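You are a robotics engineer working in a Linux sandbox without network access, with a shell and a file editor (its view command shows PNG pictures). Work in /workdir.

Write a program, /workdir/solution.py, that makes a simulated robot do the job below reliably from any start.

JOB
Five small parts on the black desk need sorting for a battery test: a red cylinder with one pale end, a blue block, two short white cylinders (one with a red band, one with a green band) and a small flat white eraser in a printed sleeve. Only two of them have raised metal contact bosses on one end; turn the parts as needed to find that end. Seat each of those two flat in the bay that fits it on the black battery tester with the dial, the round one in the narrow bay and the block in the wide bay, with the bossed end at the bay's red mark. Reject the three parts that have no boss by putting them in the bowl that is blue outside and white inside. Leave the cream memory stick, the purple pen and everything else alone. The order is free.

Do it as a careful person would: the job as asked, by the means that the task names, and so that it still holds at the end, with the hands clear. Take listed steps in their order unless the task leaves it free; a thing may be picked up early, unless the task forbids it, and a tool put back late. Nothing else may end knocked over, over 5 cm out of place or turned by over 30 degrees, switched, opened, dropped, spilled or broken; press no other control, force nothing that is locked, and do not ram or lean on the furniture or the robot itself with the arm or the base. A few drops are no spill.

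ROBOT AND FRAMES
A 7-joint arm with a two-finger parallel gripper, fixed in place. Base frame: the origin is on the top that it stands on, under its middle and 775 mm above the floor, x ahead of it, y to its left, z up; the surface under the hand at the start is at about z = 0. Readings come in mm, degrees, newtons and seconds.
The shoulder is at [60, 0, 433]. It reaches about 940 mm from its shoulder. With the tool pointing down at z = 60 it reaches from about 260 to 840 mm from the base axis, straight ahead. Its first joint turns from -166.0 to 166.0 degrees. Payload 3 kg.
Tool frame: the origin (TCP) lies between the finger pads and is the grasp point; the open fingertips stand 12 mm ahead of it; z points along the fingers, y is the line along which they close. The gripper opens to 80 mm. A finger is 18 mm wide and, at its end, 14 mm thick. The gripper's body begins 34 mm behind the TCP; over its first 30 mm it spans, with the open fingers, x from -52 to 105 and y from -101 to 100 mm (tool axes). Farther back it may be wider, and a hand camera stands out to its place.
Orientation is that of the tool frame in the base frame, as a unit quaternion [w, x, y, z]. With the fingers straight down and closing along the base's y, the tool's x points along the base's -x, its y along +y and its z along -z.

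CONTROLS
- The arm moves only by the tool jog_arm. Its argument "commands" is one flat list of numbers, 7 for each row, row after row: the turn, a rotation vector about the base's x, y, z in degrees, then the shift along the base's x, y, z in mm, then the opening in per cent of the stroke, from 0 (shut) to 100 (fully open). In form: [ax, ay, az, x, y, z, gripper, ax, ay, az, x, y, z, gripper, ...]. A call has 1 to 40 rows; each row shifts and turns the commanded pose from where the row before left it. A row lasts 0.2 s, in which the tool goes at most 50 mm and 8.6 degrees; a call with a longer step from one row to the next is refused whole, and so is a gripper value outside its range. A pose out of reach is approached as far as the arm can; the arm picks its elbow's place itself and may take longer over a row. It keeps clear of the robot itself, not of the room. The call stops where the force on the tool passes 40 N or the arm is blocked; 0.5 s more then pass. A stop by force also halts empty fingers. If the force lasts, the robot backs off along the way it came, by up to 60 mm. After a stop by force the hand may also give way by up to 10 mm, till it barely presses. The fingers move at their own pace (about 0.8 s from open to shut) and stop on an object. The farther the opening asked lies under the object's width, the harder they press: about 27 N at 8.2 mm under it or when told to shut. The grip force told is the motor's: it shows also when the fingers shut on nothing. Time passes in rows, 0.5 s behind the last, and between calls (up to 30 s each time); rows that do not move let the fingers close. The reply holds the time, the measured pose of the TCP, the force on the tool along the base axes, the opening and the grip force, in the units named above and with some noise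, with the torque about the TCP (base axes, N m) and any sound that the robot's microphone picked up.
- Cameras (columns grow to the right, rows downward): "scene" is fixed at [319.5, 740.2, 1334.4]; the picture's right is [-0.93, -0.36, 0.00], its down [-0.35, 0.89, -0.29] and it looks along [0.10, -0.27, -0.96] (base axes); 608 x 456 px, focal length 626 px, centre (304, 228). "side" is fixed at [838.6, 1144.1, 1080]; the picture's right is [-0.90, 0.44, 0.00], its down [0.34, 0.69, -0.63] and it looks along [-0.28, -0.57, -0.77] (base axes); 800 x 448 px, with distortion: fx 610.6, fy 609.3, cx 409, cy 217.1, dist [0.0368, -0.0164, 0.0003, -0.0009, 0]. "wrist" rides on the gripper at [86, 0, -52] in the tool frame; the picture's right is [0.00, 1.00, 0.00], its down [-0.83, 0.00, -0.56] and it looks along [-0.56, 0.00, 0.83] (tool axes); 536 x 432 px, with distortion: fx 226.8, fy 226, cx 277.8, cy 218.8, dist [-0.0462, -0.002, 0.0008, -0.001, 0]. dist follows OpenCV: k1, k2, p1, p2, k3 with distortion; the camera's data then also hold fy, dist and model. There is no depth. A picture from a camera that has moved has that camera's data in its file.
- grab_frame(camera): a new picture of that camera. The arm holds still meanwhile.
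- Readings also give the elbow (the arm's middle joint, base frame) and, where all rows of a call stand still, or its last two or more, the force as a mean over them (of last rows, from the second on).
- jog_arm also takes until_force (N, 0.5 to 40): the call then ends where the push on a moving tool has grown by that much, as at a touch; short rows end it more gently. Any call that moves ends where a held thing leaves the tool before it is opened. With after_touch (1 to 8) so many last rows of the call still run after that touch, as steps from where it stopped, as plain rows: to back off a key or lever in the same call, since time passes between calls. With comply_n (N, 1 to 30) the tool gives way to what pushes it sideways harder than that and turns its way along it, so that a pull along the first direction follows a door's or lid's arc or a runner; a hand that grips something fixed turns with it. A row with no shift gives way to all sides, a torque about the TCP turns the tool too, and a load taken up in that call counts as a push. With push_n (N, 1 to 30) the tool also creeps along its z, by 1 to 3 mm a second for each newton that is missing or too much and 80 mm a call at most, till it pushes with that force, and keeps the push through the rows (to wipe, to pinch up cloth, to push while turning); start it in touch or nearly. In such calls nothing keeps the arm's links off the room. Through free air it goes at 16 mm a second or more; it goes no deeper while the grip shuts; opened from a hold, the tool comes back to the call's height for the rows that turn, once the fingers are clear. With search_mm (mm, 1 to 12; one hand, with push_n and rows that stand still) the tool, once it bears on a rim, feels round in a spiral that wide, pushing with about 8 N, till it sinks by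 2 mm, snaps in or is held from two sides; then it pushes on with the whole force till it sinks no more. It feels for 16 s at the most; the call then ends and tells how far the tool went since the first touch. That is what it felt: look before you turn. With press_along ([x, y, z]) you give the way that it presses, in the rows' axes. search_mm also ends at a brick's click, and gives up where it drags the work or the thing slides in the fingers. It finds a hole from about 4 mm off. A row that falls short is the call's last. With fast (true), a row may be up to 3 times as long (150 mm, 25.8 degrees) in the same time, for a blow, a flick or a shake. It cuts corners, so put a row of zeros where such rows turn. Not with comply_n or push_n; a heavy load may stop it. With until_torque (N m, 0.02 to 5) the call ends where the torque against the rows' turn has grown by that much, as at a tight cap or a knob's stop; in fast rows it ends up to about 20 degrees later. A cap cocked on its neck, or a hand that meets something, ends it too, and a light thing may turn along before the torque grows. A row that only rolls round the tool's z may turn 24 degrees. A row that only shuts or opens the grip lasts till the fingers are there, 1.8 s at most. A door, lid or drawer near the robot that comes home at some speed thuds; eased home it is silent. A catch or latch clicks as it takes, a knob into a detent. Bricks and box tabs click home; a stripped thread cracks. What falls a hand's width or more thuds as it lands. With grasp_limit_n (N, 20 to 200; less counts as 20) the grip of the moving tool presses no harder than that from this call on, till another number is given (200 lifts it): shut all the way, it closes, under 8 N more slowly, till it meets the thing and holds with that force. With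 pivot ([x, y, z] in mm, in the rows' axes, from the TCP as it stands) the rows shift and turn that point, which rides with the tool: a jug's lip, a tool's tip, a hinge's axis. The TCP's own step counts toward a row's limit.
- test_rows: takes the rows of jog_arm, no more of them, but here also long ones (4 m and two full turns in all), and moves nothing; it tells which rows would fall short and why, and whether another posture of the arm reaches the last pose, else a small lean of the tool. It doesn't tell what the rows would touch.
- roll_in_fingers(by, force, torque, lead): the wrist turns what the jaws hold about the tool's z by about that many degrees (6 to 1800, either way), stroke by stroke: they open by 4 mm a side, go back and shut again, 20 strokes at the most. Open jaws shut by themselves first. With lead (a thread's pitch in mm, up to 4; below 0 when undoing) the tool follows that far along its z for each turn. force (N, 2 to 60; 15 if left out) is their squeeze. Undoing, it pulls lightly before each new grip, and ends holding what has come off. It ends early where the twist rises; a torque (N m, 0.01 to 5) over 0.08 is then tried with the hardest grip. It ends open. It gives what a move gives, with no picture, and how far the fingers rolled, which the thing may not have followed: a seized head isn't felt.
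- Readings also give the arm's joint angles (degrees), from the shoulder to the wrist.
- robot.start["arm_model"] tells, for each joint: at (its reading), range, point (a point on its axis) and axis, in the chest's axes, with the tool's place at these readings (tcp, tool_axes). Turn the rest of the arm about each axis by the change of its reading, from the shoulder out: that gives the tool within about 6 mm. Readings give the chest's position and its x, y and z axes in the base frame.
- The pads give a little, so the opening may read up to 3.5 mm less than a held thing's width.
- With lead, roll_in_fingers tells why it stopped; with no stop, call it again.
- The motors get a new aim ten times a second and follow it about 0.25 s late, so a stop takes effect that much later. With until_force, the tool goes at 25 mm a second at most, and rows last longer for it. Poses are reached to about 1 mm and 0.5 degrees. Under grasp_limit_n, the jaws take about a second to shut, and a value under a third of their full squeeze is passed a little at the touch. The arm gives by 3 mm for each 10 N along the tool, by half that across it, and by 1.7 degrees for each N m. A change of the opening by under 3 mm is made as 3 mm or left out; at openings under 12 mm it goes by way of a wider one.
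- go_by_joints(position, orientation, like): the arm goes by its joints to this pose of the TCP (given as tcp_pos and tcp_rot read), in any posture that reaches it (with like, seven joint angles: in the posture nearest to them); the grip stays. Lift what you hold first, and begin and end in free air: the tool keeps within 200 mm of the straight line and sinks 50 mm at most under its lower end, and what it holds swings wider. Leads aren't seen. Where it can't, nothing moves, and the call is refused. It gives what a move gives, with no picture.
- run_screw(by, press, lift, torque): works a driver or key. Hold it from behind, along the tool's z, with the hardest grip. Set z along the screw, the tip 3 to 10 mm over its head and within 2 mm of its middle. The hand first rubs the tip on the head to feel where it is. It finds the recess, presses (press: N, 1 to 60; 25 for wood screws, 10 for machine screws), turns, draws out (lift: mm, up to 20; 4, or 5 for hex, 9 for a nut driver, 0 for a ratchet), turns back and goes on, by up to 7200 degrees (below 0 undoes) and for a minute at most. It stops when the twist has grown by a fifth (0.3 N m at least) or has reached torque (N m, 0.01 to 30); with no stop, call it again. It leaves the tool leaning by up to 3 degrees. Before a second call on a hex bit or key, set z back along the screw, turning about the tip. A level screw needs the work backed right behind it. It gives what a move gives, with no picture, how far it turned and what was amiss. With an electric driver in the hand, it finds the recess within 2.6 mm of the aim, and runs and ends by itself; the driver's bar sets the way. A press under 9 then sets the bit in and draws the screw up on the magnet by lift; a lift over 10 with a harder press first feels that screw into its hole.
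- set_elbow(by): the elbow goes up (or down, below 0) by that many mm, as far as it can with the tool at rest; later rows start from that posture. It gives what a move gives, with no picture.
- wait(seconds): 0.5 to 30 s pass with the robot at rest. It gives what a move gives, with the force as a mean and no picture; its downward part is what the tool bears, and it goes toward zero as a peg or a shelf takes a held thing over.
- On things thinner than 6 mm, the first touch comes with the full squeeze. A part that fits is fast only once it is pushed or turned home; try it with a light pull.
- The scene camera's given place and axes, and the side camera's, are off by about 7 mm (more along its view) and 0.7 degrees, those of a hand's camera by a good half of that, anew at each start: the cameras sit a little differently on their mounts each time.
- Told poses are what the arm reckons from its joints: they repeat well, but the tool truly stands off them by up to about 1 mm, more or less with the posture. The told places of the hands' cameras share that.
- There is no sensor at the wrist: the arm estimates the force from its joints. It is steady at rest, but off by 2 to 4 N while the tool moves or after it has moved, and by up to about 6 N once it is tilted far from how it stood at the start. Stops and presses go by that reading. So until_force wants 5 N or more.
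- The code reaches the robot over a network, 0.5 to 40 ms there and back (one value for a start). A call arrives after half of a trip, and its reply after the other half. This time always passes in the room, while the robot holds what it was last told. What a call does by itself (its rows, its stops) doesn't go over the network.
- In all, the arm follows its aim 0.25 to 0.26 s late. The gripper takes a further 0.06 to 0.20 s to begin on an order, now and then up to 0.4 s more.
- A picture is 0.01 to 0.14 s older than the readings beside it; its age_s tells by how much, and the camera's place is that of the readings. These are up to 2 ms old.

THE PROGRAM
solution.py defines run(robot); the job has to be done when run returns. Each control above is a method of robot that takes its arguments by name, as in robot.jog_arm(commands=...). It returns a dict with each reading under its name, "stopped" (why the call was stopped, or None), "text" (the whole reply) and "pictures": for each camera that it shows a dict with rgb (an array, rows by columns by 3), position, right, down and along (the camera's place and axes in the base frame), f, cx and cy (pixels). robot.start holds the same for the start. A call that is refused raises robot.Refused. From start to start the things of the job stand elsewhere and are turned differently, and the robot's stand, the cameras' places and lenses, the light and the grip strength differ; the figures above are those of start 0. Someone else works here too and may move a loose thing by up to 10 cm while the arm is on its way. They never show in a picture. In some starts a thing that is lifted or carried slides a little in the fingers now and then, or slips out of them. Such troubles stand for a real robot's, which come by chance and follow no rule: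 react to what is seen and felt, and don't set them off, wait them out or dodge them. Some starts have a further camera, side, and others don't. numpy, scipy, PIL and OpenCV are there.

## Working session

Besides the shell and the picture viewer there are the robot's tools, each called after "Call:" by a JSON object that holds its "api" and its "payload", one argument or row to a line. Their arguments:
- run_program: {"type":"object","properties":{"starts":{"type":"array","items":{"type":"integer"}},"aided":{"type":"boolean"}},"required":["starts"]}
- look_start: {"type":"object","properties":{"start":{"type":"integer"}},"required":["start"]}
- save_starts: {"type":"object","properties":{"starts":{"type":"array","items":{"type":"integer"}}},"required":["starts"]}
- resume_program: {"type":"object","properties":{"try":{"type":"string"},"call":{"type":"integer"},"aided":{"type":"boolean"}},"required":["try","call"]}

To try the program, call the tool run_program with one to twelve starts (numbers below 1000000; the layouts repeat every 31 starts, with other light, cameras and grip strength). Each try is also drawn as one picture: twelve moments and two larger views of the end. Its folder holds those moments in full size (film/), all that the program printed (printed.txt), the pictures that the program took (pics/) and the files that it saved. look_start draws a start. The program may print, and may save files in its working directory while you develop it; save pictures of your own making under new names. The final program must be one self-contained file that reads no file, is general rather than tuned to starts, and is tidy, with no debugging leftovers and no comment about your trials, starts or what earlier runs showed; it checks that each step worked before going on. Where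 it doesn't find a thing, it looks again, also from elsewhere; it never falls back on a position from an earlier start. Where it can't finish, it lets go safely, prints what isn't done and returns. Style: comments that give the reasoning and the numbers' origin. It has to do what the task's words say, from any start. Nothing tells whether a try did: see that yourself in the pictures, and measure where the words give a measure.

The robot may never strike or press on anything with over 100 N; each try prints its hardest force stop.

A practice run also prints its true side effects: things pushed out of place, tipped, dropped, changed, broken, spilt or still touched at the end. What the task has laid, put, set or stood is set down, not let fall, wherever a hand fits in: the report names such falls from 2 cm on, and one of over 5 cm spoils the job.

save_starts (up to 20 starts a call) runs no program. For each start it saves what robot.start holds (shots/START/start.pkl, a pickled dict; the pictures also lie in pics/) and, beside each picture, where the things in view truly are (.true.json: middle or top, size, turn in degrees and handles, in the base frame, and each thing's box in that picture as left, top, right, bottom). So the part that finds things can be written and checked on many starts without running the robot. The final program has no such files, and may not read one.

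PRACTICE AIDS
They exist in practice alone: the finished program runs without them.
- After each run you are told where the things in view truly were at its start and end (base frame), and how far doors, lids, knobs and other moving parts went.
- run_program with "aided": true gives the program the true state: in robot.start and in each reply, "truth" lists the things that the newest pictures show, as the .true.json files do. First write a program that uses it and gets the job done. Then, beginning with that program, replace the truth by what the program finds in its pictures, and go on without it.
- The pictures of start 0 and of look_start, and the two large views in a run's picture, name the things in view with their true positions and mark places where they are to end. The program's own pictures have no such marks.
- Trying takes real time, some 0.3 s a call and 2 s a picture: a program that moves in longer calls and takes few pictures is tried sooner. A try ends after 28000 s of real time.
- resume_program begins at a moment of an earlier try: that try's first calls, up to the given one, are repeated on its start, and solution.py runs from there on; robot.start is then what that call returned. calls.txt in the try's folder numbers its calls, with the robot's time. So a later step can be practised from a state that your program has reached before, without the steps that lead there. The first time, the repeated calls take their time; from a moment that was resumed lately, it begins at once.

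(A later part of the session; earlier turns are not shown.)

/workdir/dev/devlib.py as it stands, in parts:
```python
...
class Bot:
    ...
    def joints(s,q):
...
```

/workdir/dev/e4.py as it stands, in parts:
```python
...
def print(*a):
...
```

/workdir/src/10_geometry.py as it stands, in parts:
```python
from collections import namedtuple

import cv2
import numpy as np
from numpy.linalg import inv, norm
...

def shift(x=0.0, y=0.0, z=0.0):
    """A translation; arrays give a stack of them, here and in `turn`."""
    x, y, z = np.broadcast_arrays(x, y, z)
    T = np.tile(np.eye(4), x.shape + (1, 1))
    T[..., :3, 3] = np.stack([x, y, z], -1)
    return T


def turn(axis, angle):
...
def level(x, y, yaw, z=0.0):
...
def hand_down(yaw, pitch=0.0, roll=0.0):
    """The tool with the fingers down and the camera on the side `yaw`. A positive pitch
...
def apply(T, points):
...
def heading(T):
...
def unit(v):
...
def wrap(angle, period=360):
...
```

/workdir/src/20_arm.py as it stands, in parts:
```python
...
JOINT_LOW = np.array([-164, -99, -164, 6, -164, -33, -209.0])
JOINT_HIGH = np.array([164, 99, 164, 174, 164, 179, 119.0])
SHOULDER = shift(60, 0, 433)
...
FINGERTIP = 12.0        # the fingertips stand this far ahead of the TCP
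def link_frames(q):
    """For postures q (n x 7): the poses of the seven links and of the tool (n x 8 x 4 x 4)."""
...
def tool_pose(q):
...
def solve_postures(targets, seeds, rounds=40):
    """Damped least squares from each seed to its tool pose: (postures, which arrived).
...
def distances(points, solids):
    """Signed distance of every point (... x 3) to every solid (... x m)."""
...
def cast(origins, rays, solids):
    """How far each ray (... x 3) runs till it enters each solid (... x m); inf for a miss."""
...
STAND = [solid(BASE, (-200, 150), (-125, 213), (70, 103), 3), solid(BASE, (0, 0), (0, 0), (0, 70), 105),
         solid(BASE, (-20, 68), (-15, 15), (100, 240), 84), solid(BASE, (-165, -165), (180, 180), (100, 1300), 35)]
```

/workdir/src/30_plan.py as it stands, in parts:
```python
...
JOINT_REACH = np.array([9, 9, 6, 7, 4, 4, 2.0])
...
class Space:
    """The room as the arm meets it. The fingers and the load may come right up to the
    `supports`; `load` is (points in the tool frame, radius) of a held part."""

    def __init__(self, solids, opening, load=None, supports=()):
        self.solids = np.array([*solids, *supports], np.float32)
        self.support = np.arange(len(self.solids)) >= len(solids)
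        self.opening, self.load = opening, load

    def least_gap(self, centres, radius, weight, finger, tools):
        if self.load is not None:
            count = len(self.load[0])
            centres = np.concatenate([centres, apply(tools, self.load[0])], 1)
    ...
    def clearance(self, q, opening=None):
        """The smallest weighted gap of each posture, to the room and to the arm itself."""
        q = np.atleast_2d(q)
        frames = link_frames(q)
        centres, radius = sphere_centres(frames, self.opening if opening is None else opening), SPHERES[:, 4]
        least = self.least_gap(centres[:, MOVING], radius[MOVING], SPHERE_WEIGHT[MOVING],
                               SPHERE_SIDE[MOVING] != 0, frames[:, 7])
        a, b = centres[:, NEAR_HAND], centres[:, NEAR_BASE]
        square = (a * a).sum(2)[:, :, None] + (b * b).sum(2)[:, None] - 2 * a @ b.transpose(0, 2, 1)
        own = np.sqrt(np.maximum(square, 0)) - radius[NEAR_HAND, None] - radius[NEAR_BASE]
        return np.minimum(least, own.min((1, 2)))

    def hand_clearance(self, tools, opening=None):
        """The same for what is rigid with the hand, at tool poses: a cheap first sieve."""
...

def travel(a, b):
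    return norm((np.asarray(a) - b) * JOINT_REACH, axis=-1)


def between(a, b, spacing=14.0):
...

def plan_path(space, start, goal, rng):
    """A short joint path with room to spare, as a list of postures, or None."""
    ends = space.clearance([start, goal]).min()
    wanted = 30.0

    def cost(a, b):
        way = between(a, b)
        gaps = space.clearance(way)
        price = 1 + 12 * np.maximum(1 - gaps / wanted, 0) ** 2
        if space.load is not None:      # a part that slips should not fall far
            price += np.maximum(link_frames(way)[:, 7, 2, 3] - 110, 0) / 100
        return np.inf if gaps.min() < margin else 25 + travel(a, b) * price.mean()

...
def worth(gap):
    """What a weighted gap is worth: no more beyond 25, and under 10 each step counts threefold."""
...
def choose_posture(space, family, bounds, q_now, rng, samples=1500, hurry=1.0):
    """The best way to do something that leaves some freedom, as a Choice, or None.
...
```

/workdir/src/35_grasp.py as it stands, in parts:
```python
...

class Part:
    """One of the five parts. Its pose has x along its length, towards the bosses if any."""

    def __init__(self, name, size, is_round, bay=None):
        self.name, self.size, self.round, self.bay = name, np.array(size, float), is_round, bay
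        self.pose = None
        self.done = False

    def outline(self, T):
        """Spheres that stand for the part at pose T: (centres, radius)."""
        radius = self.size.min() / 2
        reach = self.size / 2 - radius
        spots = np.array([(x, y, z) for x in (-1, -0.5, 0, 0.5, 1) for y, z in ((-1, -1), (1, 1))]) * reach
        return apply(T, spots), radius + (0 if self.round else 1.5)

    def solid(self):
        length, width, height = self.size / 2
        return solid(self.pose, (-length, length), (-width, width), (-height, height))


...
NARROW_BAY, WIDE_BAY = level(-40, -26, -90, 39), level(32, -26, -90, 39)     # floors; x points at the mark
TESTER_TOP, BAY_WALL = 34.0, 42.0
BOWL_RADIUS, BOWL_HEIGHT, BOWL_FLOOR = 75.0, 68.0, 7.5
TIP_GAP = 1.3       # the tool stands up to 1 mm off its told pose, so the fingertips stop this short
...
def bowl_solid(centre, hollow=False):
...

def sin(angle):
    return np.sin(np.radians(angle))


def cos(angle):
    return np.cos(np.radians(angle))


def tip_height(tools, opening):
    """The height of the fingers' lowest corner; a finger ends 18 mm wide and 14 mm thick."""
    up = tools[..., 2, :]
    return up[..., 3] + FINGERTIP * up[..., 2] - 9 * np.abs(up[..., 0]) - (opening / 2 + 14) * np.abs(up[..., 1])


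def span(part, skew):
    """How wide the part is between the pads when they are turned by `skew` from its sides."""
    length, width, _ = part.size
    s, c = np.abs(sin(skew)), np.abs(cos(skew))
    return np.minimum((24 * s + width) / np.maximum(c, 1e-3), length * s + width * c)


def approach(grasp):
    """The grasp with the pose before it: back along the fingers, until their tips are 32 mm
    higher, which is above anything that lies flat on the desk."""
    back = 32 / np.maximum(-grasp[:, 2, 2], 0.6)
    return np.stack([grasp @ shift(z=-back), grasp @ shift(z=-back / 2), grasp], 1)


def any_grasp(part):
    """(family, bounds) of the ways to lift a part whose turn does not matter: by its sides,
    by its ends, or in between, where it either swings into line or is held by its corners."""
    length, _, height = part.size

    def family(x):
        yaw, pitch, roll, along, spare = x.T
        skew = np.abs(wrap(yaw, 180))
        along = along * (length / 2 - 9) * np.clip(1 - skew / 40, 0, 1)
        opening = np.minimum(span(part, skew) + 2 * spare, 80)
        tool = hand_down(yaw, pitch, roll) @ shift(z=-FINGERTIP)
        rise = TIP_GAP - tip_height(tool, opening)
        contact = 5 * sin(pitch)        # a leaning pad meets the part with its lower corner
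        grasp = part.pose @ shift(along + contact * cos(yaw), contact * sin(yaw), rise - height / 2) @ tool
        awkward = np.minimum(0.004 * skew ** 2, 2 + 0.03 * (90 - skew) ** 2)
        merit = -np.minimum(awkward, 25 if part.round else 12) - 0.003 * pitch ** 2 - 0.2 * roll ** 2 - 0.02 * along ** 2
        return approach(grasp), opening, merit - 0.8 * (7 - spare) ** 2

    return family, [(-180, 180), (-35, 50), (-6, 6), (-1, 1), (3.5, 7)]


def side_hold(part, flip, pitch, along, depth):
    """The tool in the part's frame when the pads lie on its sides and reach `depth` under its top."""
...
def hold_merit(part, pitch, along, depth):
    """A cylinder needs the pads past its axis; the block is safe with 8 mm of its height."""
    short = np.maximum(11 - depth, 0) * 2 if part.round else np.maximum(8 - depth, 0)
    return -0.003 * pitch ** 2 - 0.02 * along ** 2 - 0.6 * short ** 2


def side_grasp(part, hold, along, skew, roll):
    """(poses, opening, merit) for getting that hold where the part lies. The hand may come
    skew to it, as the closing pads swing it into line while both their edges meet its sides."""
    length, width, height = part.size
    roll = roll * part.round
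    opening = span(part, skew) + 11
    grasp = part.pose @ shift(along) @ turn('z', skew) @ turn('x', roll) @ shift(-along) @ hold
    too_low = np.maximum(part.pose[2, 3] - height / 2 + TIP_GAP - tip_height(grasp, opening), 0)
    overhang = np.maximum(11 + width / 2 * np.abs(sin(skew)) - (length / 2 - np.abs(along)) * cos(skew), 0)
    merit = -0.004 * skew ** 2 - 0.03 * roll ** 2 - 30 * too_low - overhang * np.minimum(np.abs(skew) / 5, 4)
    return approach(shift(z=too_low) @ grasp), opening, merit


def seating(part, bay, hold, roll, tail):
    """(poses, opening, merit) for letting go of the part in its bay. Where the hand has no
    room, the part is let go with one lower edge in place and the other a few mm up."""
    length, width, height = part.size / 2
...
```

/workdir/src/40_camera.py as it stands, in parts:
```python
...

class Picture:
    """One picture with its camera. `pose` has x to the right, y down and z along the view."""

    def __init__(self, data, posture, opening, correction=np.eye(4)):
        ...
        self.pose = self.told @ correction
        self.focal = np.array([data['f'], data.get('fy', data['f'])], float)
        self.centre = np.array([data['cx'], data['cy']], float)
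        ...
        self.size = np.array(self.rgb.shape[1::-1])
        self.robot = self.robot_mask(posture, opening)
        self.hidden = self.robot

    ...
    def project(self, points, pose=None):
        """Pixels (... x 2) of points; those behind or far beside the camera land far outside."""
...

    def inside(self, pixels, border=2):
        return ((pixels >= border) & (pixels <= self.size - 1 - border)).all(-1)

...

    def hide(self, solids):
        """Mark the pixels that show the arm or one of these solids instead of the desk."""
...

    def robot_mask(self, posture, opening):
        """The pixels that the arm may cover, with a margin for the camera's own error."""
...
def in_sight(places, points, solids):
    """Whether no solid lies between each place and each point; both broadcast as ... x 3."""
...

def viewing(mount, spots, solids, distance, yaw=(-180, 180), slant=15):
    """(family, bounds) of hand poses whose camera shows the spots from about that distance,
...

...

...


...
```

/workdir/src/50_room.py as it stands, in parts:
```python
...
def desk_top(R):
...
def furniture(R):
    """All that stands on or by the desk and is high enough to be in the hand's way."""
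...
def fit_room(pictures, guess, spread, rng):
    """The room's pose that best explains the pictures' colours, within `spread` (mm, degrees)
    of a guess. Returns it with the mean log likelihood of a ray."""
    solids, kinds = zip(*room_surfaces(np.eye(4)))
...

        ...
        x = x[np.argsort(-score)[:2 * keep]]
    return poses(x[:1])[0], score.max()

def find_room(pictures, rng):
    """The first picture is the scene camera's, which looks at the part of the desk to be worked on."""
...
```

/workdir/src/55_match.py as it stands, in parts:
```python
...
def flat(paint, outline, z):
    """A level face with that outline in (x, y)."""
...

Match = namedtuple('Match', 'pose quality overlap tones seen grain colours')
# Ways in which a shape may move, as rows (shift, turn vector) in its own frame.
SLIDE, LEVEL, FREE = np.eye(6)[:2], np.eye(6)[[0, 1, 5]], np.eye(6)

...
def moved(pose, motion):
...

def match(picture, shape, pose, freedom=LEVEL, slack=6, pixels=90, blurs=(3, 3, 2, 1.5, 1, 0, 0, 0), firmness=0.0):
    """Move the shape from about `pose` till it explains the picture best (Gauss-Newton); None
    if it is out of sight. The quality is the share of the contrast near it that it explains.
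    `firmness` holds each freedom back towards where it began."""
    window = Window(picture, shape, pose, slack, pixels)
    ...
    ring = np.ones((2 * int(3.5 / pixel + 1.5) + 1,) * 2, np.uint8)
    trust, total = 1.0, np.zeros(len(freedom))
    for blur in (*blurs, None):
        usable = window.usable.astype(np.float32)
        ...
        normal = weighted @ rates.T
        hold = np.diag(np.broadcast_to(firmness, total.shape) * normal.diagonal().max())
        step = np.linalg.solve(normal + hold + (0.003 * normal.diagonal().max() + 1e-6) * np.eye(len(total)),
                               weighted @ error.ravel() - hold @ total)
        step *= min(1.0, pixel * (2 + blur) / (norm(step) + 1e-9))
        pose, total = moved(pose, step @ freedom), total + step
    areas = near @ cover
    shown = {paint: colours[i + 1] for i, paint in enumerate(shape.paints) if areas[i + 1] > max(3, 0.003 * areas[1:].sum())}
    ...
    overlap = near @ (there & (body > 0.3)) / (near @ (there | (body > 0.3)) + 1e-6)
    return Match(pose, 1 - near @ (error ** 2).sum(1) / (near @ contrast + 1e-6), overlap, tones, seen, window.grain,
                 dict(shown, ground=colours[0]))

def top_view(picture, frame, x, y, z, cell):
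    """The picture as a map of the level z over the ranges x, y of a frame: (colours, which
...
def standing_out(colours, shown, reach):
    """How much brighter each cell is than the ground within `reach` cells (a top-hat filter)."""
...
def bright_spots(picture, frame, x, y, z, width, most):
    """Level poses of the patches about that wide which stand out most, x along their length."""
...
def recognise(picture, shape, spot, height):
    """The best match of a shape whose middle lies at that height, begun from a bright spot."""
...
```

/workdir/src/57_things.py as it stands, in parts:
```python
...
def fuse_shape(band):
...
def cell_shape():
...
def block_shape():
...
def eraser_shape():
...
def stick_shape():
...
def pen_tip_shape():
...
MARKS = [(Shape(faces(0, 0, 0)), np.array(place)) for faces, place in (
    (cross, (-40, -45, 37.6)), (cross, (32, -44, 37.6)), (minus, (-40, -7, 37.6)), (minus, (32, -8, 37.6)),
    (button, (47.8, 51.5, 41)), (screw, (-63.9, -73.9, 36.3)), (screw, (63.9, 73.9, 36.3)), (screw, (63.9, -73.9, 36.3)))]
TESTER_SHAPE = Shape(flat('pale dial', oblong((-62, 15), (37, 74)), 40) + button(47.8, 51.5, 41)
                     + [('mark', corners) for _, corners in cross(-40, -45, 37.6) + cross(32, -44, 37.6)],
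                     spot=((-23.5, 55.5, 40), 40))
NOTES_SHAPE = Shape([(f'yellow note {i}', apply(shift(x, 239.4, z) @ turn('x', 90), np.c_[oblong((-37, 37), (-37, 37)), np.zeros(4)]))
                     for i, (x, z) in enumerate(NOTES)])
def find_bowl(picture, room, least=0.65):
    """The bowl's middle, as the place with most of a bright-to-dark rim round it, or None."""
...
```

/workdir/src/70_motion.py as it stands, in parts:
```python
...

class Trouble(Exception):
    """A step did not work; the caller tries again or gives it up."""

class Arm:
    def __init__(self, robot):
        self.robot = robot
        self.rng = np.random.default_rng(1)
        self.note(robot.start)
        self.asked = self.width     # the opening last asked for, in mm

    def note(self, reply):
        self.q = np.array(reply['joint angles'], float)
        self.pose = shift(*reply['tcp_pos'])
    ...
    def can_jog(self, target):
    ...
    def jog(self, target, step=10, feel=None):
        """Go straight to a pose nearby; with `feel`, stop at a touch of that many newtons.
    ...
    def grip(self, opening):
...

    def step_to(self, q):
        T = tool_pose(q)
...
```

View /workdir/start0/pics/000_scene.png

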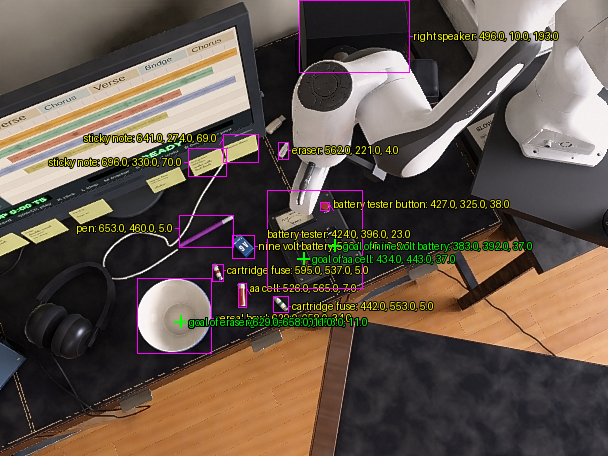

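```bash
cd /workdir && cp -r src /tmp/src_old && python3 - <<'EOF'
import re
def sub(f,a,b,n=1):
    s=open(f).read(); assert s.count(a)>=1,(f,a); open(f,'w').write(s.replace(a,b) if n==0 else s.replace(a,b,n))
f='src/10_geometry.py'
sub(f,"from collections import namedtuple\n","from collections import namedtuple\nfrom copy import copy\nfrom itertools import chain as one_after_another\n")
sub(f,"def shift(x=0.0","def sin(angle):\n    return np.sin(np.radians(angle))\n\n\ndef cos(angle):\n    return np.cos(np.radians(angle))\n\n\ndef shift(x=0.0")
f='src/30_plan.py'
sub(f,'''    `supports`; `load` is (points in the tool frame, radius) of a held part."""

    def __init__(self, solids, opening, load=None, supports=()):''','''    `supports`; `load` is (points in the tool frame, radius) of a held part; `shunned` are
    postures that the robot refused or did not get to."""

    def __init__(self, solids, opening=0.0, load=None, supports=(), shunned=()):''')
sub(f,"self.opening, self.load = opening, load","self.opening, self.load, self.shunned = opening, load, shunned")
sub(f,"        return np.minimum(least, own.min((1, 2)))\n","        return np.min([least, own.min((1, 2)), *(travel(q, other) / 2 - 20 for other in self.shunned)], 0)\n")
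sub(f,'''

def travel(a, b):''','''
    def slip_risk(self, places):
        """How bad it would be to lose the load at these places: it should not fall far, nor
        land on top of something, nor beside the desk."""
        foot = places * [1, 1, 0]
        on_top = distances(foot + [0, 0, 33], self.solids).min(1) < 14
        beside = distances(foot - [0, 0, 50], self.solids).min(1) > -40
        return np.maximum(places[:, 2] - 90, 0) / 80 + 1.5 * on_top + 4 * beside


def travel(a, b):''')
sub(f,'''        if space.load is not None:      # a part that slips should not fall far
            price += np.maximum(link_frames(way)[:, 7, 2, 3] - 110, 0) / 100
''','''        if space.load is not None:
            price += space.slip_risk(link_frames(way)[:, 7, :3, 3])
''')
sub(f,'''def plan_path(space''','''def way_out(space, start, rng):
    """From a tight place: the postures of a few short steps, each of which only widens the gap."""
    way = [start]
    while len(way) < 5 and space.clearance(way[-1])[0] < 8:
        step = np.zeros(7)
        for spread in (1.0, 0.5, 0.25):
            steps = unit(step + spread * unit(rng.normal(size=(150, 7))))
            trials = way[-1] + np.linspace(0, 45, 5)[:, None, None] * steps / JOINT_REACH
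            trials = np.clip(trials, JOINT_LOW + 2, JOINT_HIGH - 2)
            gains = np.diff(space.clearance(trials.reshape(-1, 7)).reshape(5, -1), axis=0)
            score = gains.sum(0) + 5 * np.minimum(gains, 0).sum(0)
            step = steps[np.argmax(score)]
        if score.max() < 2:
            break
        way.append(trials[-1, np.argmax(score)])
    return way


def plan_path(space''')
f='src/35_grasp.py'
s=open(f).read()
a=s.index('class Part:'); b=s.index('    def outline')
s=s[:a]+'''class Part:
    """One of the five parts. Its pose has x along its length, towards the bosses if any."""

    def __init__(self, name, size, is_round, shape, sure, bay=None):
        self.name, self.size, self.round, self.bay = name, np.array(size, float), is_round, bay
        self.shape, self.sure = shape, sure     # its looks, and the score of a match that proves it
        self.pose = None        # where it was last known to be
        self.leads = []         # matches in the pictures so far that may be this part
        self.floor = 0.0        # the height that the fingertips have to stay above beside it
        self.clutter = []       # small solids round it that the fingers should miss
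        self.snags = []         # the same, where the fingers came down on something unseen
        self.handled = self.done = False

'''+s[b:]
a=s.index('def sin(angle)'); b=s.index('def tip_height')
s=s[:a]+s[b:]
a=s.index('def approach'); b=s.index('def any_grasp')
s=s[:a]+'''def approach(part, grasp):
    """The grasp with the poses before it, the first with the fingertips 32 mm higher, which
    is above anything that lies flat. Backing off along the fingers also works under an
    overhang; on the tester the way is straight up, because of the bays' contact tabs."""
    back = 32 / np.maximum(-grasp[:, 2, 2], 0.6)
    return np.stack([shift(z=32 * share) @ grasp if part.floor else grasp @ shift(z=-back * share)
                     for share in (1, 0.5, 0)], 1)


def clutter_merit(part, grasp, opening):
    """A cost for fingers that come down on clutter or close on it. It is limited, as the
    clutter may be no more than a glint or the desk's stitching."""
    if not part.clutter + part.snags:
        return 0.0
    space = Space(part.clutter + part.snags)
    gap = np.minimum(space.hand_clearance(grasp, opening), space.hand_clearance(grasp, opening - 7))
    return 0.7 * np.clip(gap - 10, -35, 0)


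'''+s[b:]
s=s.replace('''        rise = TIP_GAP - tip_height(tool, opening)
        contact = 5 * sin(pitch)        # a leaning pad meets the part with its lower corner
        grasp = part.pose @ shift(along + contact * cos(yaw), contact * sin(yaw), rise - height / 2) @ tool
''','''        contact = 5 * sin(pitch)        # a leaning pad meets the part with its lower corner
        grasp = part.pose @ shift(along + contact * cos(yaw), contact * sin(yaw)) @ tool
        grasp = shift(z=part.floor + TIP_GAP - tip_height(grasp, opening)) @ grasp
''').replace("    length, _, height = part.size\n\n    def family","    length = part.size[0]\n\n    def family")
s=s.replace("        return approach(grasp), opening, merit - 0.8 * (7 - spare) ** 2","        return approach(part, grasp), opening, merit - 0.8 * (7 - spare) ** 2 + clutter_merit(part, grasp, opening)")
s=s.replace('''    """A cylinder needs the pads past its axis; the block is safe with 8 mm of its height."""
    short = np.maximum(11 - depth, 0) * 2 if part.round else np.maximum(8 - depth, 0)
    return -0.003 * pitch ** 2 - 0.02 * along ** 2 - 0.6 * short ** 2
''','''    """A cylinder needs the pads past its axis; the block is safe with 8 mm of its height. At
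    a negative pitch the camera sees the held part end on, and can't tell whether it slid."""
    short = np.maximum(11 - depth, 0) * 2 if part.round else np.maximum(8 - depth, 0)
    return -0.003 * pitch ** 2 - 0.02 * np.maximum(5 - pitch, 0) ** 2 - 0.02 * along ** 2 - 0.6 * short ** 2
''')
s=s.replace("    length, width, height = part.size\n    roll = roll * part.round","    length, width, _ = part.size\n    roll = roll * part.round")
s=s.replace("np.maximum(part.pose[2, 3] - height / 2 + TIP_GAP - tip_height(grasp, opening), 0)","np.maximum(part.floor + TIP_GAP - tip_height(grasp, opening), 0)")
s=s.replace("    return approach(shift(z=too_low) @ grasp), opening, merit\n","    return approach(part, shift(z=too_low) @ grasp), opening, merit + clutter_merit(part, grasp, opening)\n")
s+='''

def laying(bowl, opening):
    """(family, bounds) of the ways to let go in the bowl. The gripper's body is wider than the
    bowl, so the fingertips get down to 46 mm under the rim at best, 15 mm over the floor."""
    def family(x):
        yaw, pitch, roll, dx, dy, up = x.T
        tool = shift(*bowl) @ shift(dx, dy, BOWL_HEIGHT - 43 + up) @ hand_down(yaw, pitch, roll) @ shift(z=-FINGERTIP)
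        merit = -2 * up - 0.01 * (dx ** 2 + dy ** 2) - 0.003 * pitch ** 2
        return np.stack([shift(z=rise) @ tool for rise in (60, 30, 0)], 1), np.full(len(x), opening), merit

    return family, [(-180, 180), (-40, 40), (-15, 15), (-25, 25), (-25, 25), (0, 25)]
'''
open(f,'w').write(s)
f='src/40_camera.py'
s=open(f).read()
a=s.index('class Picture:'); b=s.index('        self.focal =')
s=s[:a]+'''def told_pose(data):
    """A camera's pose as the robot tells it: x to the right, y down and z along the view."""
    pose = shift(*data['position'])
    pose[:3, :3] = Rotation.from_matrix(np.array([data['right'], data['down'], data['along']], float).T).as_matrix()
    return pose


class Picture:
    """One picture with its camera, and with the arm as it stood. The hand's camera is placed
    by its `mount` in the tool frame, which can be calibrated; a fixed one as it is told."""

    def __init__(self, data, arm, mount=None):
        self.rgb = np.asarray(data['rgb'], np.float32)[..., :3]
        self.tool = arm.pose
        self.pose = told_pose(data) if mount is None else self.tool @ mount
'''+s[b:]
s=s.replace("self.robot_mask(posture, opening)\n","self.robot_mask(arm.q, arm.width)\n")
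a=s.index('    def inside('); b=s.index('    def hide(')
s=s[:a]+'''    def shows(self, points):
        pixels = self.project(points)
        u, v = np.moveaxis(np.clip(pixels, 0, self.size - 1).astype(int), -1, 0)
        return ((pixels > 6) & (pixels < self.size - 7)).all(-1) & ~self.hidden[v, u]

    def grain(self, points):
        """About how many mm a pixel covers at these points."""
        return (points - self.place) @ self.pose[:3, 2] / self.focal[0]

'''+s[b:]
a=s.index('def viewing(')
s=s[:a]+'''def viewing(mount, opening, spots, solids, distance, side=(0, 0), slack=12, yaw=(-180, 180)):
    """(family, bounds) of hand poses whose camera shows the spots in the part of its picture
    above the fingers, from about that distance and from within about `slack` degrees of a
    `side`, which is (heading, angle off the vertical)."""
    target = spots.mean(0)
    wanted = (turn('z', side[0]) @ turn('y', side[1]))[:3, 2]

    def family(x):
        yaw, pitch, roll, u, v, far = x.T
        camera = hand_down(yaw, pitch, roll) @ mount
        way = (camera[:, :3, :3] @ unit(np.c_[u, v, np.ones(len(x))])[..., None])[..., 0]
        camera[:, :3, 3] = target - way * (far * distance)[:, None]
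        p = apply(inv(camera), spots)
        framed = (np.abs(p[..., 0]) < p[..., 2]) & (p[..., 1] > -0.85 * p[..., 2]) & (p[..., 1] < 0.28 * p[..., 2])
        seen = (framed & in_sight(camera[:, None, :3, 3], spots, solids)).mean(1)
        off = np.degrees(np.arccos(np.clip(-way @ wanted, -1, 1)))
        merit = 60 * (seen - 1) - 0.15 / slack * np.maximum(off - slack, 0) ** 2 - 30 * np.log(far) ** 2
        return (camera @ inv(mount))[:, None], np.full(len(x), opening), merit - 0.001 * (pitch ** 2 + 3 * roll ** 2)

    return family, [yaw, (-15, 55), (-30, 30), (-0.4, 0.4), (-0.55, 0.1), (0.75, 1.8)]


def triangulate(places, points):
    """Where the rays from several cameras' places through their own guesses of some points meet."""
    rays = unit(np.array(points) - np.array(places)[:, None])
    across = np.eye(3) - rays[..., :, None] * rays[..., None, :]
    return np.linalg.solve(across.sum(0), (across @ np.array(places)[:, None, :, None]).sum(0))[..., 0]
'''
open(f,'w').write(s)
f='src/55_match.py'
sub(f,"Match = namedtuple('Match', 'pose quality overlap tones seen grain colours')\n",'''class Match(namedtuple('Match', 'pose quality overlap tones seen grain')):
    """A shape's best pose. `quality` is the share of the contrast near it that it explains,
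    `overlap` how well it covers what stands out there, `seen` how much of it is in sight."""

    @property
    def score(self):
        return self.quality + self.overlap


''')
sub(f,''' window.grain,
                 dict(shown, ground=colours[0]))''',' window.grain)')
sub(f,''', blurs=(3, 3, 2, 1.5, 1, 0, 0, 0), firmness=0.0):
    """Move the shape from about `pose` till it explains the picture best (Gauss-Newton); None
    if it is out of sight. The quality is the share of the contrast near it that it explains.
    `firmness` holds each freedom back towards where it began."""''',''', blurs=(3, 3, 2, 1.5, 1, 0, 0, 0)):
    """Move the shape from about `pose` till it explains the picture best, by one Gauss-Newton
    step at each of the blurs. Returns a Match, or None if the shape is out of sight."""''')
sub(f,"    trust, total = 1.0, np.zeros(len(freedom))\n","    trust = 1.0\n")
sub(f,'''        hold = np.diag(np.broadcast_to(firmness, total.shape) * normal.diagonal().max())
        step = np.linalg.solve(normal + hold + (0.003 * normal.diagonal().max() + 1e-6) * np.eye(len(total)),
                               weighted @ error.ravel() - hold @ total)
''','''        damping = (0.003 * normal.diagonal().max() + 1e-6) * np.eye(len(freedom))
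        step = np.linalg.solve(normal + damping, weighted @ error.ravel())
''')
sub(f,"        pose, total = moved(pose, step @ freedom), total + step\n","        pose = moved(pose, step @ freedom)\n")
sub(f,"SLIDE, LEVEL, FREE = np.eye(6)[:2], np.eye(6)[[0, 1, 5]], np.eye(6)","SLIDE, LEVEL, LEVEL_AND_UP = np.eye(6)[:2], np.eye(6)[[0, 1, 5]], np.eye(6)[[0, 1, 2, 5]]")
f='src/57_things.py'
s=open(f).read()
s+='''

def find_tester(picture, room):
    """The tester's pose, from its dial and button, or None. Other things score under 0.6."""
    spots = bright_spots(picture, room, (-700, 350), (-140, 500), 40, 40, 20)
    found = [m for m in (recognise(picture, TESTER_SHAPE, spot, 0) for spot in spots)
             if m and m.tones and m.quality > 0.7 and m.seen > 0.6]
    return max(found, key=lambda m: m.quality).pose if found else None


def find_marks(picture, tester):
    """The marks seen near where the tester's pose puts them: (picture, place, pixel, grain)."""
    found = [(place, match(picture, shape, tester @ shift(*place), SLIDE, slack=4, blurs=(2, 1.5, 1, 1, 0, 0, 0)))
             for shape, place in MARKS]
    return [(picture, place, picture.project(m.pose[:3, 3]), m.grain) for place, m in found
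            if m and m.tones and m.seen > 0.95 and m.quality > 0.6]


def fit_marks(marks, tester, tester_doubt, mount, mount_doubt=np.zeros(6)):
    """The tester's pose and the camera's mount that put the marks where they were seen, and
    how many marks then agree within a mm. The doubts say how far each number may be off."""
    def poses(x):
        return tester @ level(*x[:3] * tester_doubt), moved(mount, x[3:] * mount_doubt)

    def errors(x):
        T, M = poses(x)
        return np.reshape([(picture.project(apply(T, place), picture.tool @ M) - pixel) * grain
                           for picture, place, pixel, grain in marks], (-1, 2))

    # A mark is found to about 0.4 mm.
    x = least_squares(lambda x: np.r_[errors(x).ravel() / 0.4, x], np.zeros(9), loss='soft_l1').x
    return (*poses(x), int((norm(errors(x), axis=1) < 1).sum()))


def find_clutter(picture, part):
    """Small solids for all that shows bright on the desk round a part: cord, pen, other parts."""
    colours, shown, places = top_view(picture, part.pose, (-54, 54), (-54, 54), 4 - part.pose[2, 3], 1.5)
    own = np.array([part.solid()]) + [0, 0, 0, 0, 0, 3, 3, 2, 0, 0]
    free = np.isinf(cast(picture.place, unit(places - picture.place), own)[..., 0])
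    bright = cv2.blur(((standing_out(colours, shown, 21) > 2) & free).astype(np.float32), (3, 3)) > 0.3
    return [solid(shift(*place), (0, 0), (0, 0), (-4, 8), 1.5) for place in places[1::3, 1::3][bright[1::3, 1::3]]]


def find_slide(picture, part, hold):
    """How far along its length the held part lies from where `hold` puts it, or None. The
    fingers shade it unevenly, so only the hues are compared, not the brightness."""
    hues = copy(picture)
    blurred = cv2.GaussianBlur(picture.rgb, (0, 0), 0.7)
    hues.rgb, hues.hidden = 500 * blurred / (blurred.sum(-1, keepdims=True) + 100), picture.robot
    expected = picture.tool @ inv(hold)
    found = [m for m in (match(hues, part.shape, expected @ shift(guess), SLIDE, blurs=(1, 0, 0, 0))
                         for guess in np.arange(-10.5, 11, 3)) if m]
    return (inv(expected) @ max(found, key=lambda m: m.quality).pose)[0, 3] if found else None


def new_in_bowl(before, after, bowl):
    """The area in mm2 of the bowl's floor that differs between two pictures from one pose."""
    (old, old_shown, places), (new, new_shown, _) = (top_view(p, shift(*bowl), (-60, 60), (-60, 60), 14, 1.0)
                                                     for p in (before, after))
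    floor = old_shown & new_shown & (norm(places[..., :2] - bowl[:2], axis=-1) < 55)
    if not floor.any():
        return 0
    change = np.log(cv2.GaussianBlur(new, (0, 0), 1.0) + 20) - np.log(cv2.GaussianBlur(old, (0, 0), 1.0) + 20)
    return int((np.abs(change[floor] - np.median(change[floor], 0)).max(-1) > 0.12).sum())
'''
open(f,'w').write(s)
EOF
git mv -k src/70_motion.py src/45_motion.py 2>/dev/null || mv src/70_motion.py src/45_motion.py
python3 - <<'EOF'
f='/workdir/src/45_motion.py'
s=open(f).read()
s=s.replace("class Arm:\n","class Arm:\n    \"\"\"The robot's controls, its latest readings, and what the fingers hold.\"\"\"\n\n")
s=s.replace("        self.asked = self.width     # the opening last asked for, in mm\n","""        self.asked = self.width     # the opening last asked for, in mm
        self.load = None            # the outline of the held part in the tool frame
        self.shunned = []
""")
a=s.index('    def step_to')
s=s[:a]+'''    def check_load(self):
        """The fingers are told to shut, so they meet as soon as the part is gone."""
        if self.load is not None and self.width < 2.5:
            self.load = None
            raise Trouble('it slipped out of the fingers')

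    def step_to(self, q):
        """Go straight to a posture nearby; one that can't be had is shunned from then on."""
        T = tool_pose(q)
        orientation = np.roll(Rotation.from_matrix(T[:3, :3]).as_quat(), 1)
        try:
            failed = self.note(self.robot.go_by_joints(position=T[:3, 3].tolist(), orientation=orientation.tolist(),
                                                       like=q.tolist()))['stopped']
        except self.robot.Refused:
            failed = True
        self.check_load()
        if failed:
            self.shunned.append(q)
        return not failed

    def go(self, space, goal):
        """Go to a posture on a planned path, in pieces short enough for the robot to take
        each as a straight line of its joints. Returns whether it got there."""
        for _ in range(3):
            lead = way_out(space, self.q, self.rng)
            path = plan_path(space, lead[-1], goal, self.rng)
            if path is None:
                break
            path = lead[:-1] + path
            if all(self.step_to(q) for a, b in zip(path, path[1:]) for q in between(a, b, 330)[1:]):
                return True
            if travel(self.shunned[-1], goal) < 60:
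                break
        return False

    def choose(self, space, family, bounds, samples, hurry=1.0):
        """The best Choice that leaves a gap. The search is random, so in a tight spot it is repeated."""
        choices = []
        for _ in range(4):
            choice = choose_posture(space, family, bounds, self.q, self.rng, samples, hurry)
            if choice and choice.gap > LEAST_GAP:
                choices.append(choice)
                if choice.gap > 14:
                    break
        return max(choices, key=lambda choice: choice.score, default=None)
'''
s=s.replace("class Trouble(","LEAST_GAP = 2.0     # the room is known to about this much\n\n\nclass Trouble(")
open(f,'w').write(s)
EOF
cat > src/60_desk.py <<'EOF'
# ======================================================================================
# What is known about the desk, and the looking that keeps it up to date.
# ======================================================================================

GRID = np.array([(x, y, 0) for x in (-1, 0, 1) for y in (-1, 0, 1)])
LITTER = 18.0       # the height of the highest thing that lies loose on the desk


class Desk:
    def __init__(self, arm):
        self.arm = arm
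        start = arm.robot.start['pictures']
        self.fixed_cameras = [name for name in ('scene', 'side') if name in start]
        self.mount = inv(arm.pose) @ told_pose(start['wrist'])
        self.first_pictures = [Picture(start[name], arm) for name in self.fixed_cameras]
        self.first_pictures.append(Picture(start['wrist'], arm, self.mount))
        self.room = find_room(self.first_pictures, arm.rng)
        self.doubt = 25.0       # how far the furniture may be from where the room's pose puts it
        self.tester = self.bowl = None
        # The rejects come first, so that nothing is carried past parts that are seated. The
        # eraser has no colour to tell it by, so its match has to be nearly perfect.
        self.parts = [Part('the cylinder with the red band', (38, 10, 10), True, fuse_shape('red'), 1.5),
                      Part('the cylinder with the green band', (38, 10, 10), True, fuse_shape('green'), 1.5),
                      Part('the eraser', (37, 13, 7), False, eraser_shape(), 1.75),
                      Part('the red cylinder', (49, 14, 14), True, cell_shape(), 1.5, NARROW_BAY),
                      Part('the blue block', (48, 26, 17), False, block_shape(), 1.5, WIDE_BAY)]
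        # These two look a little like the eraser; they take part in every match so as not to pass for it.
        self.decoys = [Part('the memory stick', (53, 18, 14), False, stick_shape(), 2),
                       Part('the pen', (140, 10, 10), True, pen_tip_shape(), 2)]

    # ---------------------------------------------------------------- what is in the way

    def fixtures(self, doubt=0.0):
        return [*(np.array(furniture(self.room)) + [0, 0, 0, 0, 0, 0, 0, doubt, doubt, 0]), *STAND]

    def bowl_solids(self, hollow=False):
        return [] if self.bowl is None else [bowl_solid(self.bowl, hollow)]

    def tester_solids(self):
        return [] if self.tester is None else tester_solids(self.tester)

    def other_parts(self, part=None):
        """The solids of the parts that lie on the desk or on the tester, but for the given one."""
        return [other.solid() for other in self.parts if other is not part and other.pose is not None]

    def screens(self):
        """What hides the desk from a camera."""
        return self.fixtures() + self.bowl_solids() + self.tester_solids()[:1]

    def space(self, solids, supports=()):
        arm = self.arm
        return Space(self.fixtures(self.doubt) + solids, arm.width, arm.load, supports, arm.shunned)

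    def free_air(self):
        """The space to travel in: above all small things, and above the height of the bowl
        while the place of that or of the tester isn't known."""
        top = BOWL_HEIGHT + 7 if self.bowl is None or self.tester is None else LITTER
        layer = solid(self.room, (-1000, 1500), (-140, 530), (-100, top))
        return self.space([layer] + self.bowl_solids() + self.tester_solids() + self.other_parts())

    # ---------------------------------------------------------------- taking pictures

    def picture(self, camera='wrist'):
        data = self.arm.robot.grab_frame(camera=camera)['pictures'][camera]
        picture = Picture(data, self.arm, self.mount if camera == 'wrist' else None)
        picture.hide(self.screens())
        return picture

    def view(self, spots, distance, **how):
        """A picture of the spots by the hand's camera, or None if it can't get there."""
        for _ in range(2):
            space = self.free_air()
            family, bounds = viewing(self.mount, self.arm.width, spots, self.screens(), distance, **how)
            choice = self.arm.choose(space, family, bounds, 600, hurry=2)
            if choice and self.arm.go(space, choice.posture):
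                return self.picture()
        return None

    def overview(self):
        """The desk before the monitor, from the front, so that the monitor's notes show too."""
        front = heading(self.room) - 90
        return self.view(apply(self.room, GRID * [200, 150, 0] + [-180, 85, 0]), 420, side=(front, 30),
                         yaw=(front - 45, front + 45))

    def tester_view(self, **how):
        return self.view(apply(self.tester, GRID * [55, 60, 0] + [0, 0, 46]), 170, **how)

    def sweep(self, around, distance):
        """Yields ever new pictures: the fixed cameras', then the hand's of the nearest stretch
        of desk that it has not yet shown, beginning round a place."""
        for name in self.fixed_cameras:
            yield self.picture(name)
        x, y = np.mgrid[-620:340:25, -125:510:25].reshape(2, -1)
        unseen = apply(self.room, np.c_[x, y, np.full(len(x), 5)])
        reachable = norm(unseen - SHOULDER[:3, 3], axis=1) < 1100
        unseen = unseen[reachable & (distances(unseen, self.screens()).min(1) > 8)]
        unseen = unseen[np.argsort(norm(unseen - around, axis=1))]
        for _ in range(16):
            if not len(unseen):
                return
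            apart = norm(unseen - unseen[0], axis=1)
            patch = unseen[apart < distance / 2][:40]
            picture = self.view(patch, distance, slack=30)
            covered = apart < 30        # these are given up if they can't be seen
            if picture:
                yield picture
                picture.hide(self.screens())
                whole = picture.shows(unseen[:, None] + GRID * 12).all(1)
                covered |= whole & (picture.grain(unseen) < distance / 160)
            unseen = unseen[~covered]

    # ---------------------------------------------------------------- room, tester and bowl

    def get_bearings(self):
        """Find the tester and the bowl, calibrate the hand's camera, and pin down the room."""
        self.arm.grip(40)
        overview = self.overview()
        pictures = [overview] * bool(overview) + [self.picture(name) for name in self.fixed_cameras]
        self.room = fit_room(pictures + self.first_pictures, self.room, (40, 5), self.arm.rng)
        self.doubt = 15.0
        self.seek_tester(pictures)
        self.seek_bowl(pictures)
        self.calibrate()
        if overview:
            overview.pose = overview.tool @ self.mount
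        if not (overview and self.fit_notes(overview)):
            self.fit_notes(self.overview())
        for picture in pictures[::-1]:
            self.scan(picture)

    def fit_notes(self, picture):
        """The row of notes on the monitor gives the room's pose to about 2 mm."""
        if picture is None:
            return False
        picture.hide(STAND + self.bowl_solids())
        found = match(picture, NOTES_SHAPE, self.room, slack=20, pixels=200, blurs=(4, 4, 3, 3, 2, 2, 1, 1, 0, 0))
        if found and found.seen > 0.55 and found.quality > 0.6 and found.overlap > 0.6:
            self.room, self.doubt = found.pose, 0.0
        return self.doubt == 0

    def seek_bowl(self, pictures):
        around = self.room[:3, 3] if self.bowl is None else self.bowl
        self.bowl = None
        for picture in one_after_another(pictures, self.sweep(around, 400)):
            picture.hide(self.screens())
            self.bowl = find_bowl(picture, self.room)
            if self.bowl is not None:
                return
        raise Trouble('the bowl was not found')

    def seek_tester(self, pictures):
        """Find the tester anew, to a few mm."""
        around = (self.room if self.tester is None else self.tester)[:3, 3]
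        self.tester = None
        for picture in one_after_another(pictures, self.sweep(around, 400)):
            picture.hide(self.screens())
            self.tester = find_tester(picture, self.room)
            if self.tester is not None:
                return
        raise Trouble('the tester was not found')

    def tester_marks(self, picture):
        """The marks in a close picture, where the tester's pose or the camera's may be 15 mm off."""
        picture.hide(self.fixtures() + self.bowl_solids() + self.other_parts())
        rough = match(picture, TESTER_SHAPE, self.tester, LEVEL_AND_UP, slack=15, blurs=(4, 4, 3, 3, 2, 1, 1, 0, 0))
        return find_marks(picture, rough.pose) if rough and rough.tones else []

    def calibrate(self):
        """Fit the camera's mount, which is told only to about 4 mm and 0.4 degrees, together with
        the tester's pose. Turning the hand between the views tells the two apart."""
        for _ in range(3):
            front = heading(self.tester) - 90
            views = [self.tester_view(slack=25, yaw=(front + angle - 35, front + angle + 35)) for angle in (0, 90, 180, 270)]
            marks = [mark for picture in views if picture for mark in self.tester_marks(picture)]
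            tester, mount, agreeing = fit_marks(marks, self.tester, (30, 30, 10), self.mount, (4, 4, 6) + 3 * (0.007,))
            if agreeing >= max(12, 0.6 * len(marks)):       # 12 marks take two views at least
                self.tester, self.mount = tester, mount
                return
            self.seek_tester([picture for picture in views[::-1] if picture][:1])
        raise Trouble("the tester's marks could not be made out")

    def check_tester(self, picture, covers=()):
        """Whether the marks show the tester still in its place. If so, its pose is trimmed to
        this picture, which also cancels the arm's own error in this posture."""
        picture.hide(self.fixtures() + self.other_parts() + list(covers))
        tester, _, agreeing = fit_marks(find_marks(picture, self.tester), self.tester, (2, 2, 0.5), self.mount)
        if agreeing >= 2:
            self.tester = tester
        return agreeing >= 2

    def follow_tester(self):
        """Measure the tester's pose anew; what lies on it has moved along."""
        old = self.tester
        riders = [part for part in self.parts if part.floor and part.pose is not None]
        for _ in range(3):
            picture = self.tester_view()
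            marks = self.tester_marks(picture) if picture else []
            tester, _, agreeing = fit_marks(marks, self.tester, (30, 30, 10), self.mount)
            if agreeing >= 3:
                self.tester = tester
                for part in riders:
                    part.pose = tester @ inv(old) @ part.pose
                return
            self.seek_tester([picture] * bool(picture))
        raise Trouble("the tester's marks could not be made out")

    # ---------------------------------------------------------------- the parts

    def identify(self, picture, spots, floor):
        """Yields (part, match) for each bright spot that is some part rather than anything else."""
        for spot in spots:
            found = [(part, recognise(picture, part.shape, spot, floor + part.size[2] / 2)) for part in self.parts + self.decoys]
            found = [(part, m) for part, m in found if m and m.tones and m.seen > 0.6]
            if found:
                part, best = max(found, key=lambda pair: pair[1].score)
                if best.score > part.sure - 0.4:
                    yield part, best

    def scan(self, picture):
        """Bring the parts' leads up to date with a picture. Returns its own (part, match) pairs."""
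        picture.hide(self.screens())
        found = list(self.identify(picture, bright_spots(picture, self.room, (-640, 340), (-135, 515), 6, 12, 20), 0))
        if any(part.handled and not part.done for part in self.parts):      # it may have fallen on the tester
            picture.hide(self.fixtures() + self.bowl_solids())
            spots = bright_spots(picture, self.tester, (-80, 80), (-90, 90), 45, 12, 10)
            found += [(part, m) for part, m in self.identify(picture, spots, NARROW_BAY[2, 3]) if part.handled]
        for part in self.parts:
            part.leads = [lead for lead in part.leads if not picture.shows(lead.pose[:3, 3])
                          or picture.grain(lead.pose[:3, 3]) > 1.3 * max(lead.grain, 1)]
            part.leads += [m for other, m in found if other is part]
            if part.leads and not part.handled:
                part.pose = best_lead(part.leads).pose
        return found

    def locate(self, part):
        """Set the part's pose from a close look at it. Leads are followed up first, each place
        from two sides at most; where there are none, the desk is searched."""
        sweep = self.sweep(apply(self.room, (-130, 130, 0)) if part.pose is None else part.pose[:3, 3], 260)
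        tried = []
        while len(tried) < 10:
            def visits(lead):
                return sum(norm(lead.pose[:3, 3] - place) < 25 for place in tried)

            leads = [lead for lead in part.leads if visits(lead) < 2]
            if leads:
                lead = best_lead(leads)
                on_tester = lead.pose[2, 3] > TESTER_TOP
                if self.measure_on_tester(part, lead.pose) if on_tester else self.measure_on_desk(part, lead.pose, visits(lead)):
                    return
                tried.append(lead.pose[:3, 3])
                continue
            picture = next(sweep, None)
            if picture is None:
                break
            self.scan(picture)
        raise Trouble('it was not found')

    def measure_on_desk(self, part, guess, again):
        # The first look is from the end with the bosses; a second from aside, in case of glare.
        side = (heading(guess) + 110 * again, 15 * (part.bay is not None or again))
        picture = self.view(apply(guess, GRID * [25, 15, 0]), 160, side=side)
        if picture is None:
            return False
        found = [m for other, m in self.scan(picture) if other is part and m.pose[2, 3] < TESTER_TOP
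                 and m.score > part.sure and m.seen > 0.9 and m.grain < 1.2]
        if found:
            part.pose, part.floor = best_lead(found).pose, 0.0
            picture.hide(self.screens())
            part.clutter = find_clutter(picture, part)
        return bool(found)

    def measure_on_tester(self, part, guess):
        """Here the part's height isn't known, so its two ends are triangulated from both its
        sides, each time against the tester's marks in the same picture."""
        ends = np.array([(-0.5, 0, 0), (0.5, 0, 0)]) * part.size
        places, points = [], []
        part.pose = None
        for angle in (90, -90, 50, -130):
            picture = self.view(apply(guess, GRID * [45, 45, 0]), 150, side=(heading(guess) + angle, 28), slack=4)
            if picture is None:
                continue
            if not self.check_tester(picture, [part.solid(guess)]):
                old = self.tester
                self.follow_tester()
                guess = self.tester @ inv(old) @ guess
                continue
            picture.hide(self.fixtures() + self.other_parts())
            found = recognise(picture, part.shape, guess @ shift(z=-guess[2, 3]), guess[2, 3])
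            if found and found.tones and found.score > part.sure - 0.3:
                places.append(apply(inv(self.tester), picture.place))
                points.append(apply(inv(self.tester) @ found.pose, ends))
            rays = unit(np.reshape(points, (-1, 2, 3)).mean(1) - np.reshape(places, (-1, 3)))
            if len(rays) > 1 and np.ptp(rays @ (inv(self.tester) @ guess)[:3, 1]) > 0.4:
                tail, head = apply(self.tester, triangulate(places, points))
                x, y, z = unit(head - tail)
                part.pose = shift(*(head + tail) / 2) @ turn('z', np.degrees(np.arctan2(y, x))) @ turn('y', -np.degrees(np.arcsin(z)))
                by_bay = distances(part.pose[:3, 3], self.tester_solids()[1:]).min() < part.size[1] / 2 + 20
                part.floor, part.clutter = BAY_WALL if by_bay else TESTER_TOP + 1, []
                return True
        part.pose = guess
        part.leads = [lead for lead in part.leads if lead.pose[2, 3] < TESTER_TOP]
        return False

    def is_seated(self, part):
        """A bay leaves 2 mm of play to each end and 1 to 1.5 mm to each side, and its walls are
        3 mm high. The limits add the 1 mm to which a part is measured."""
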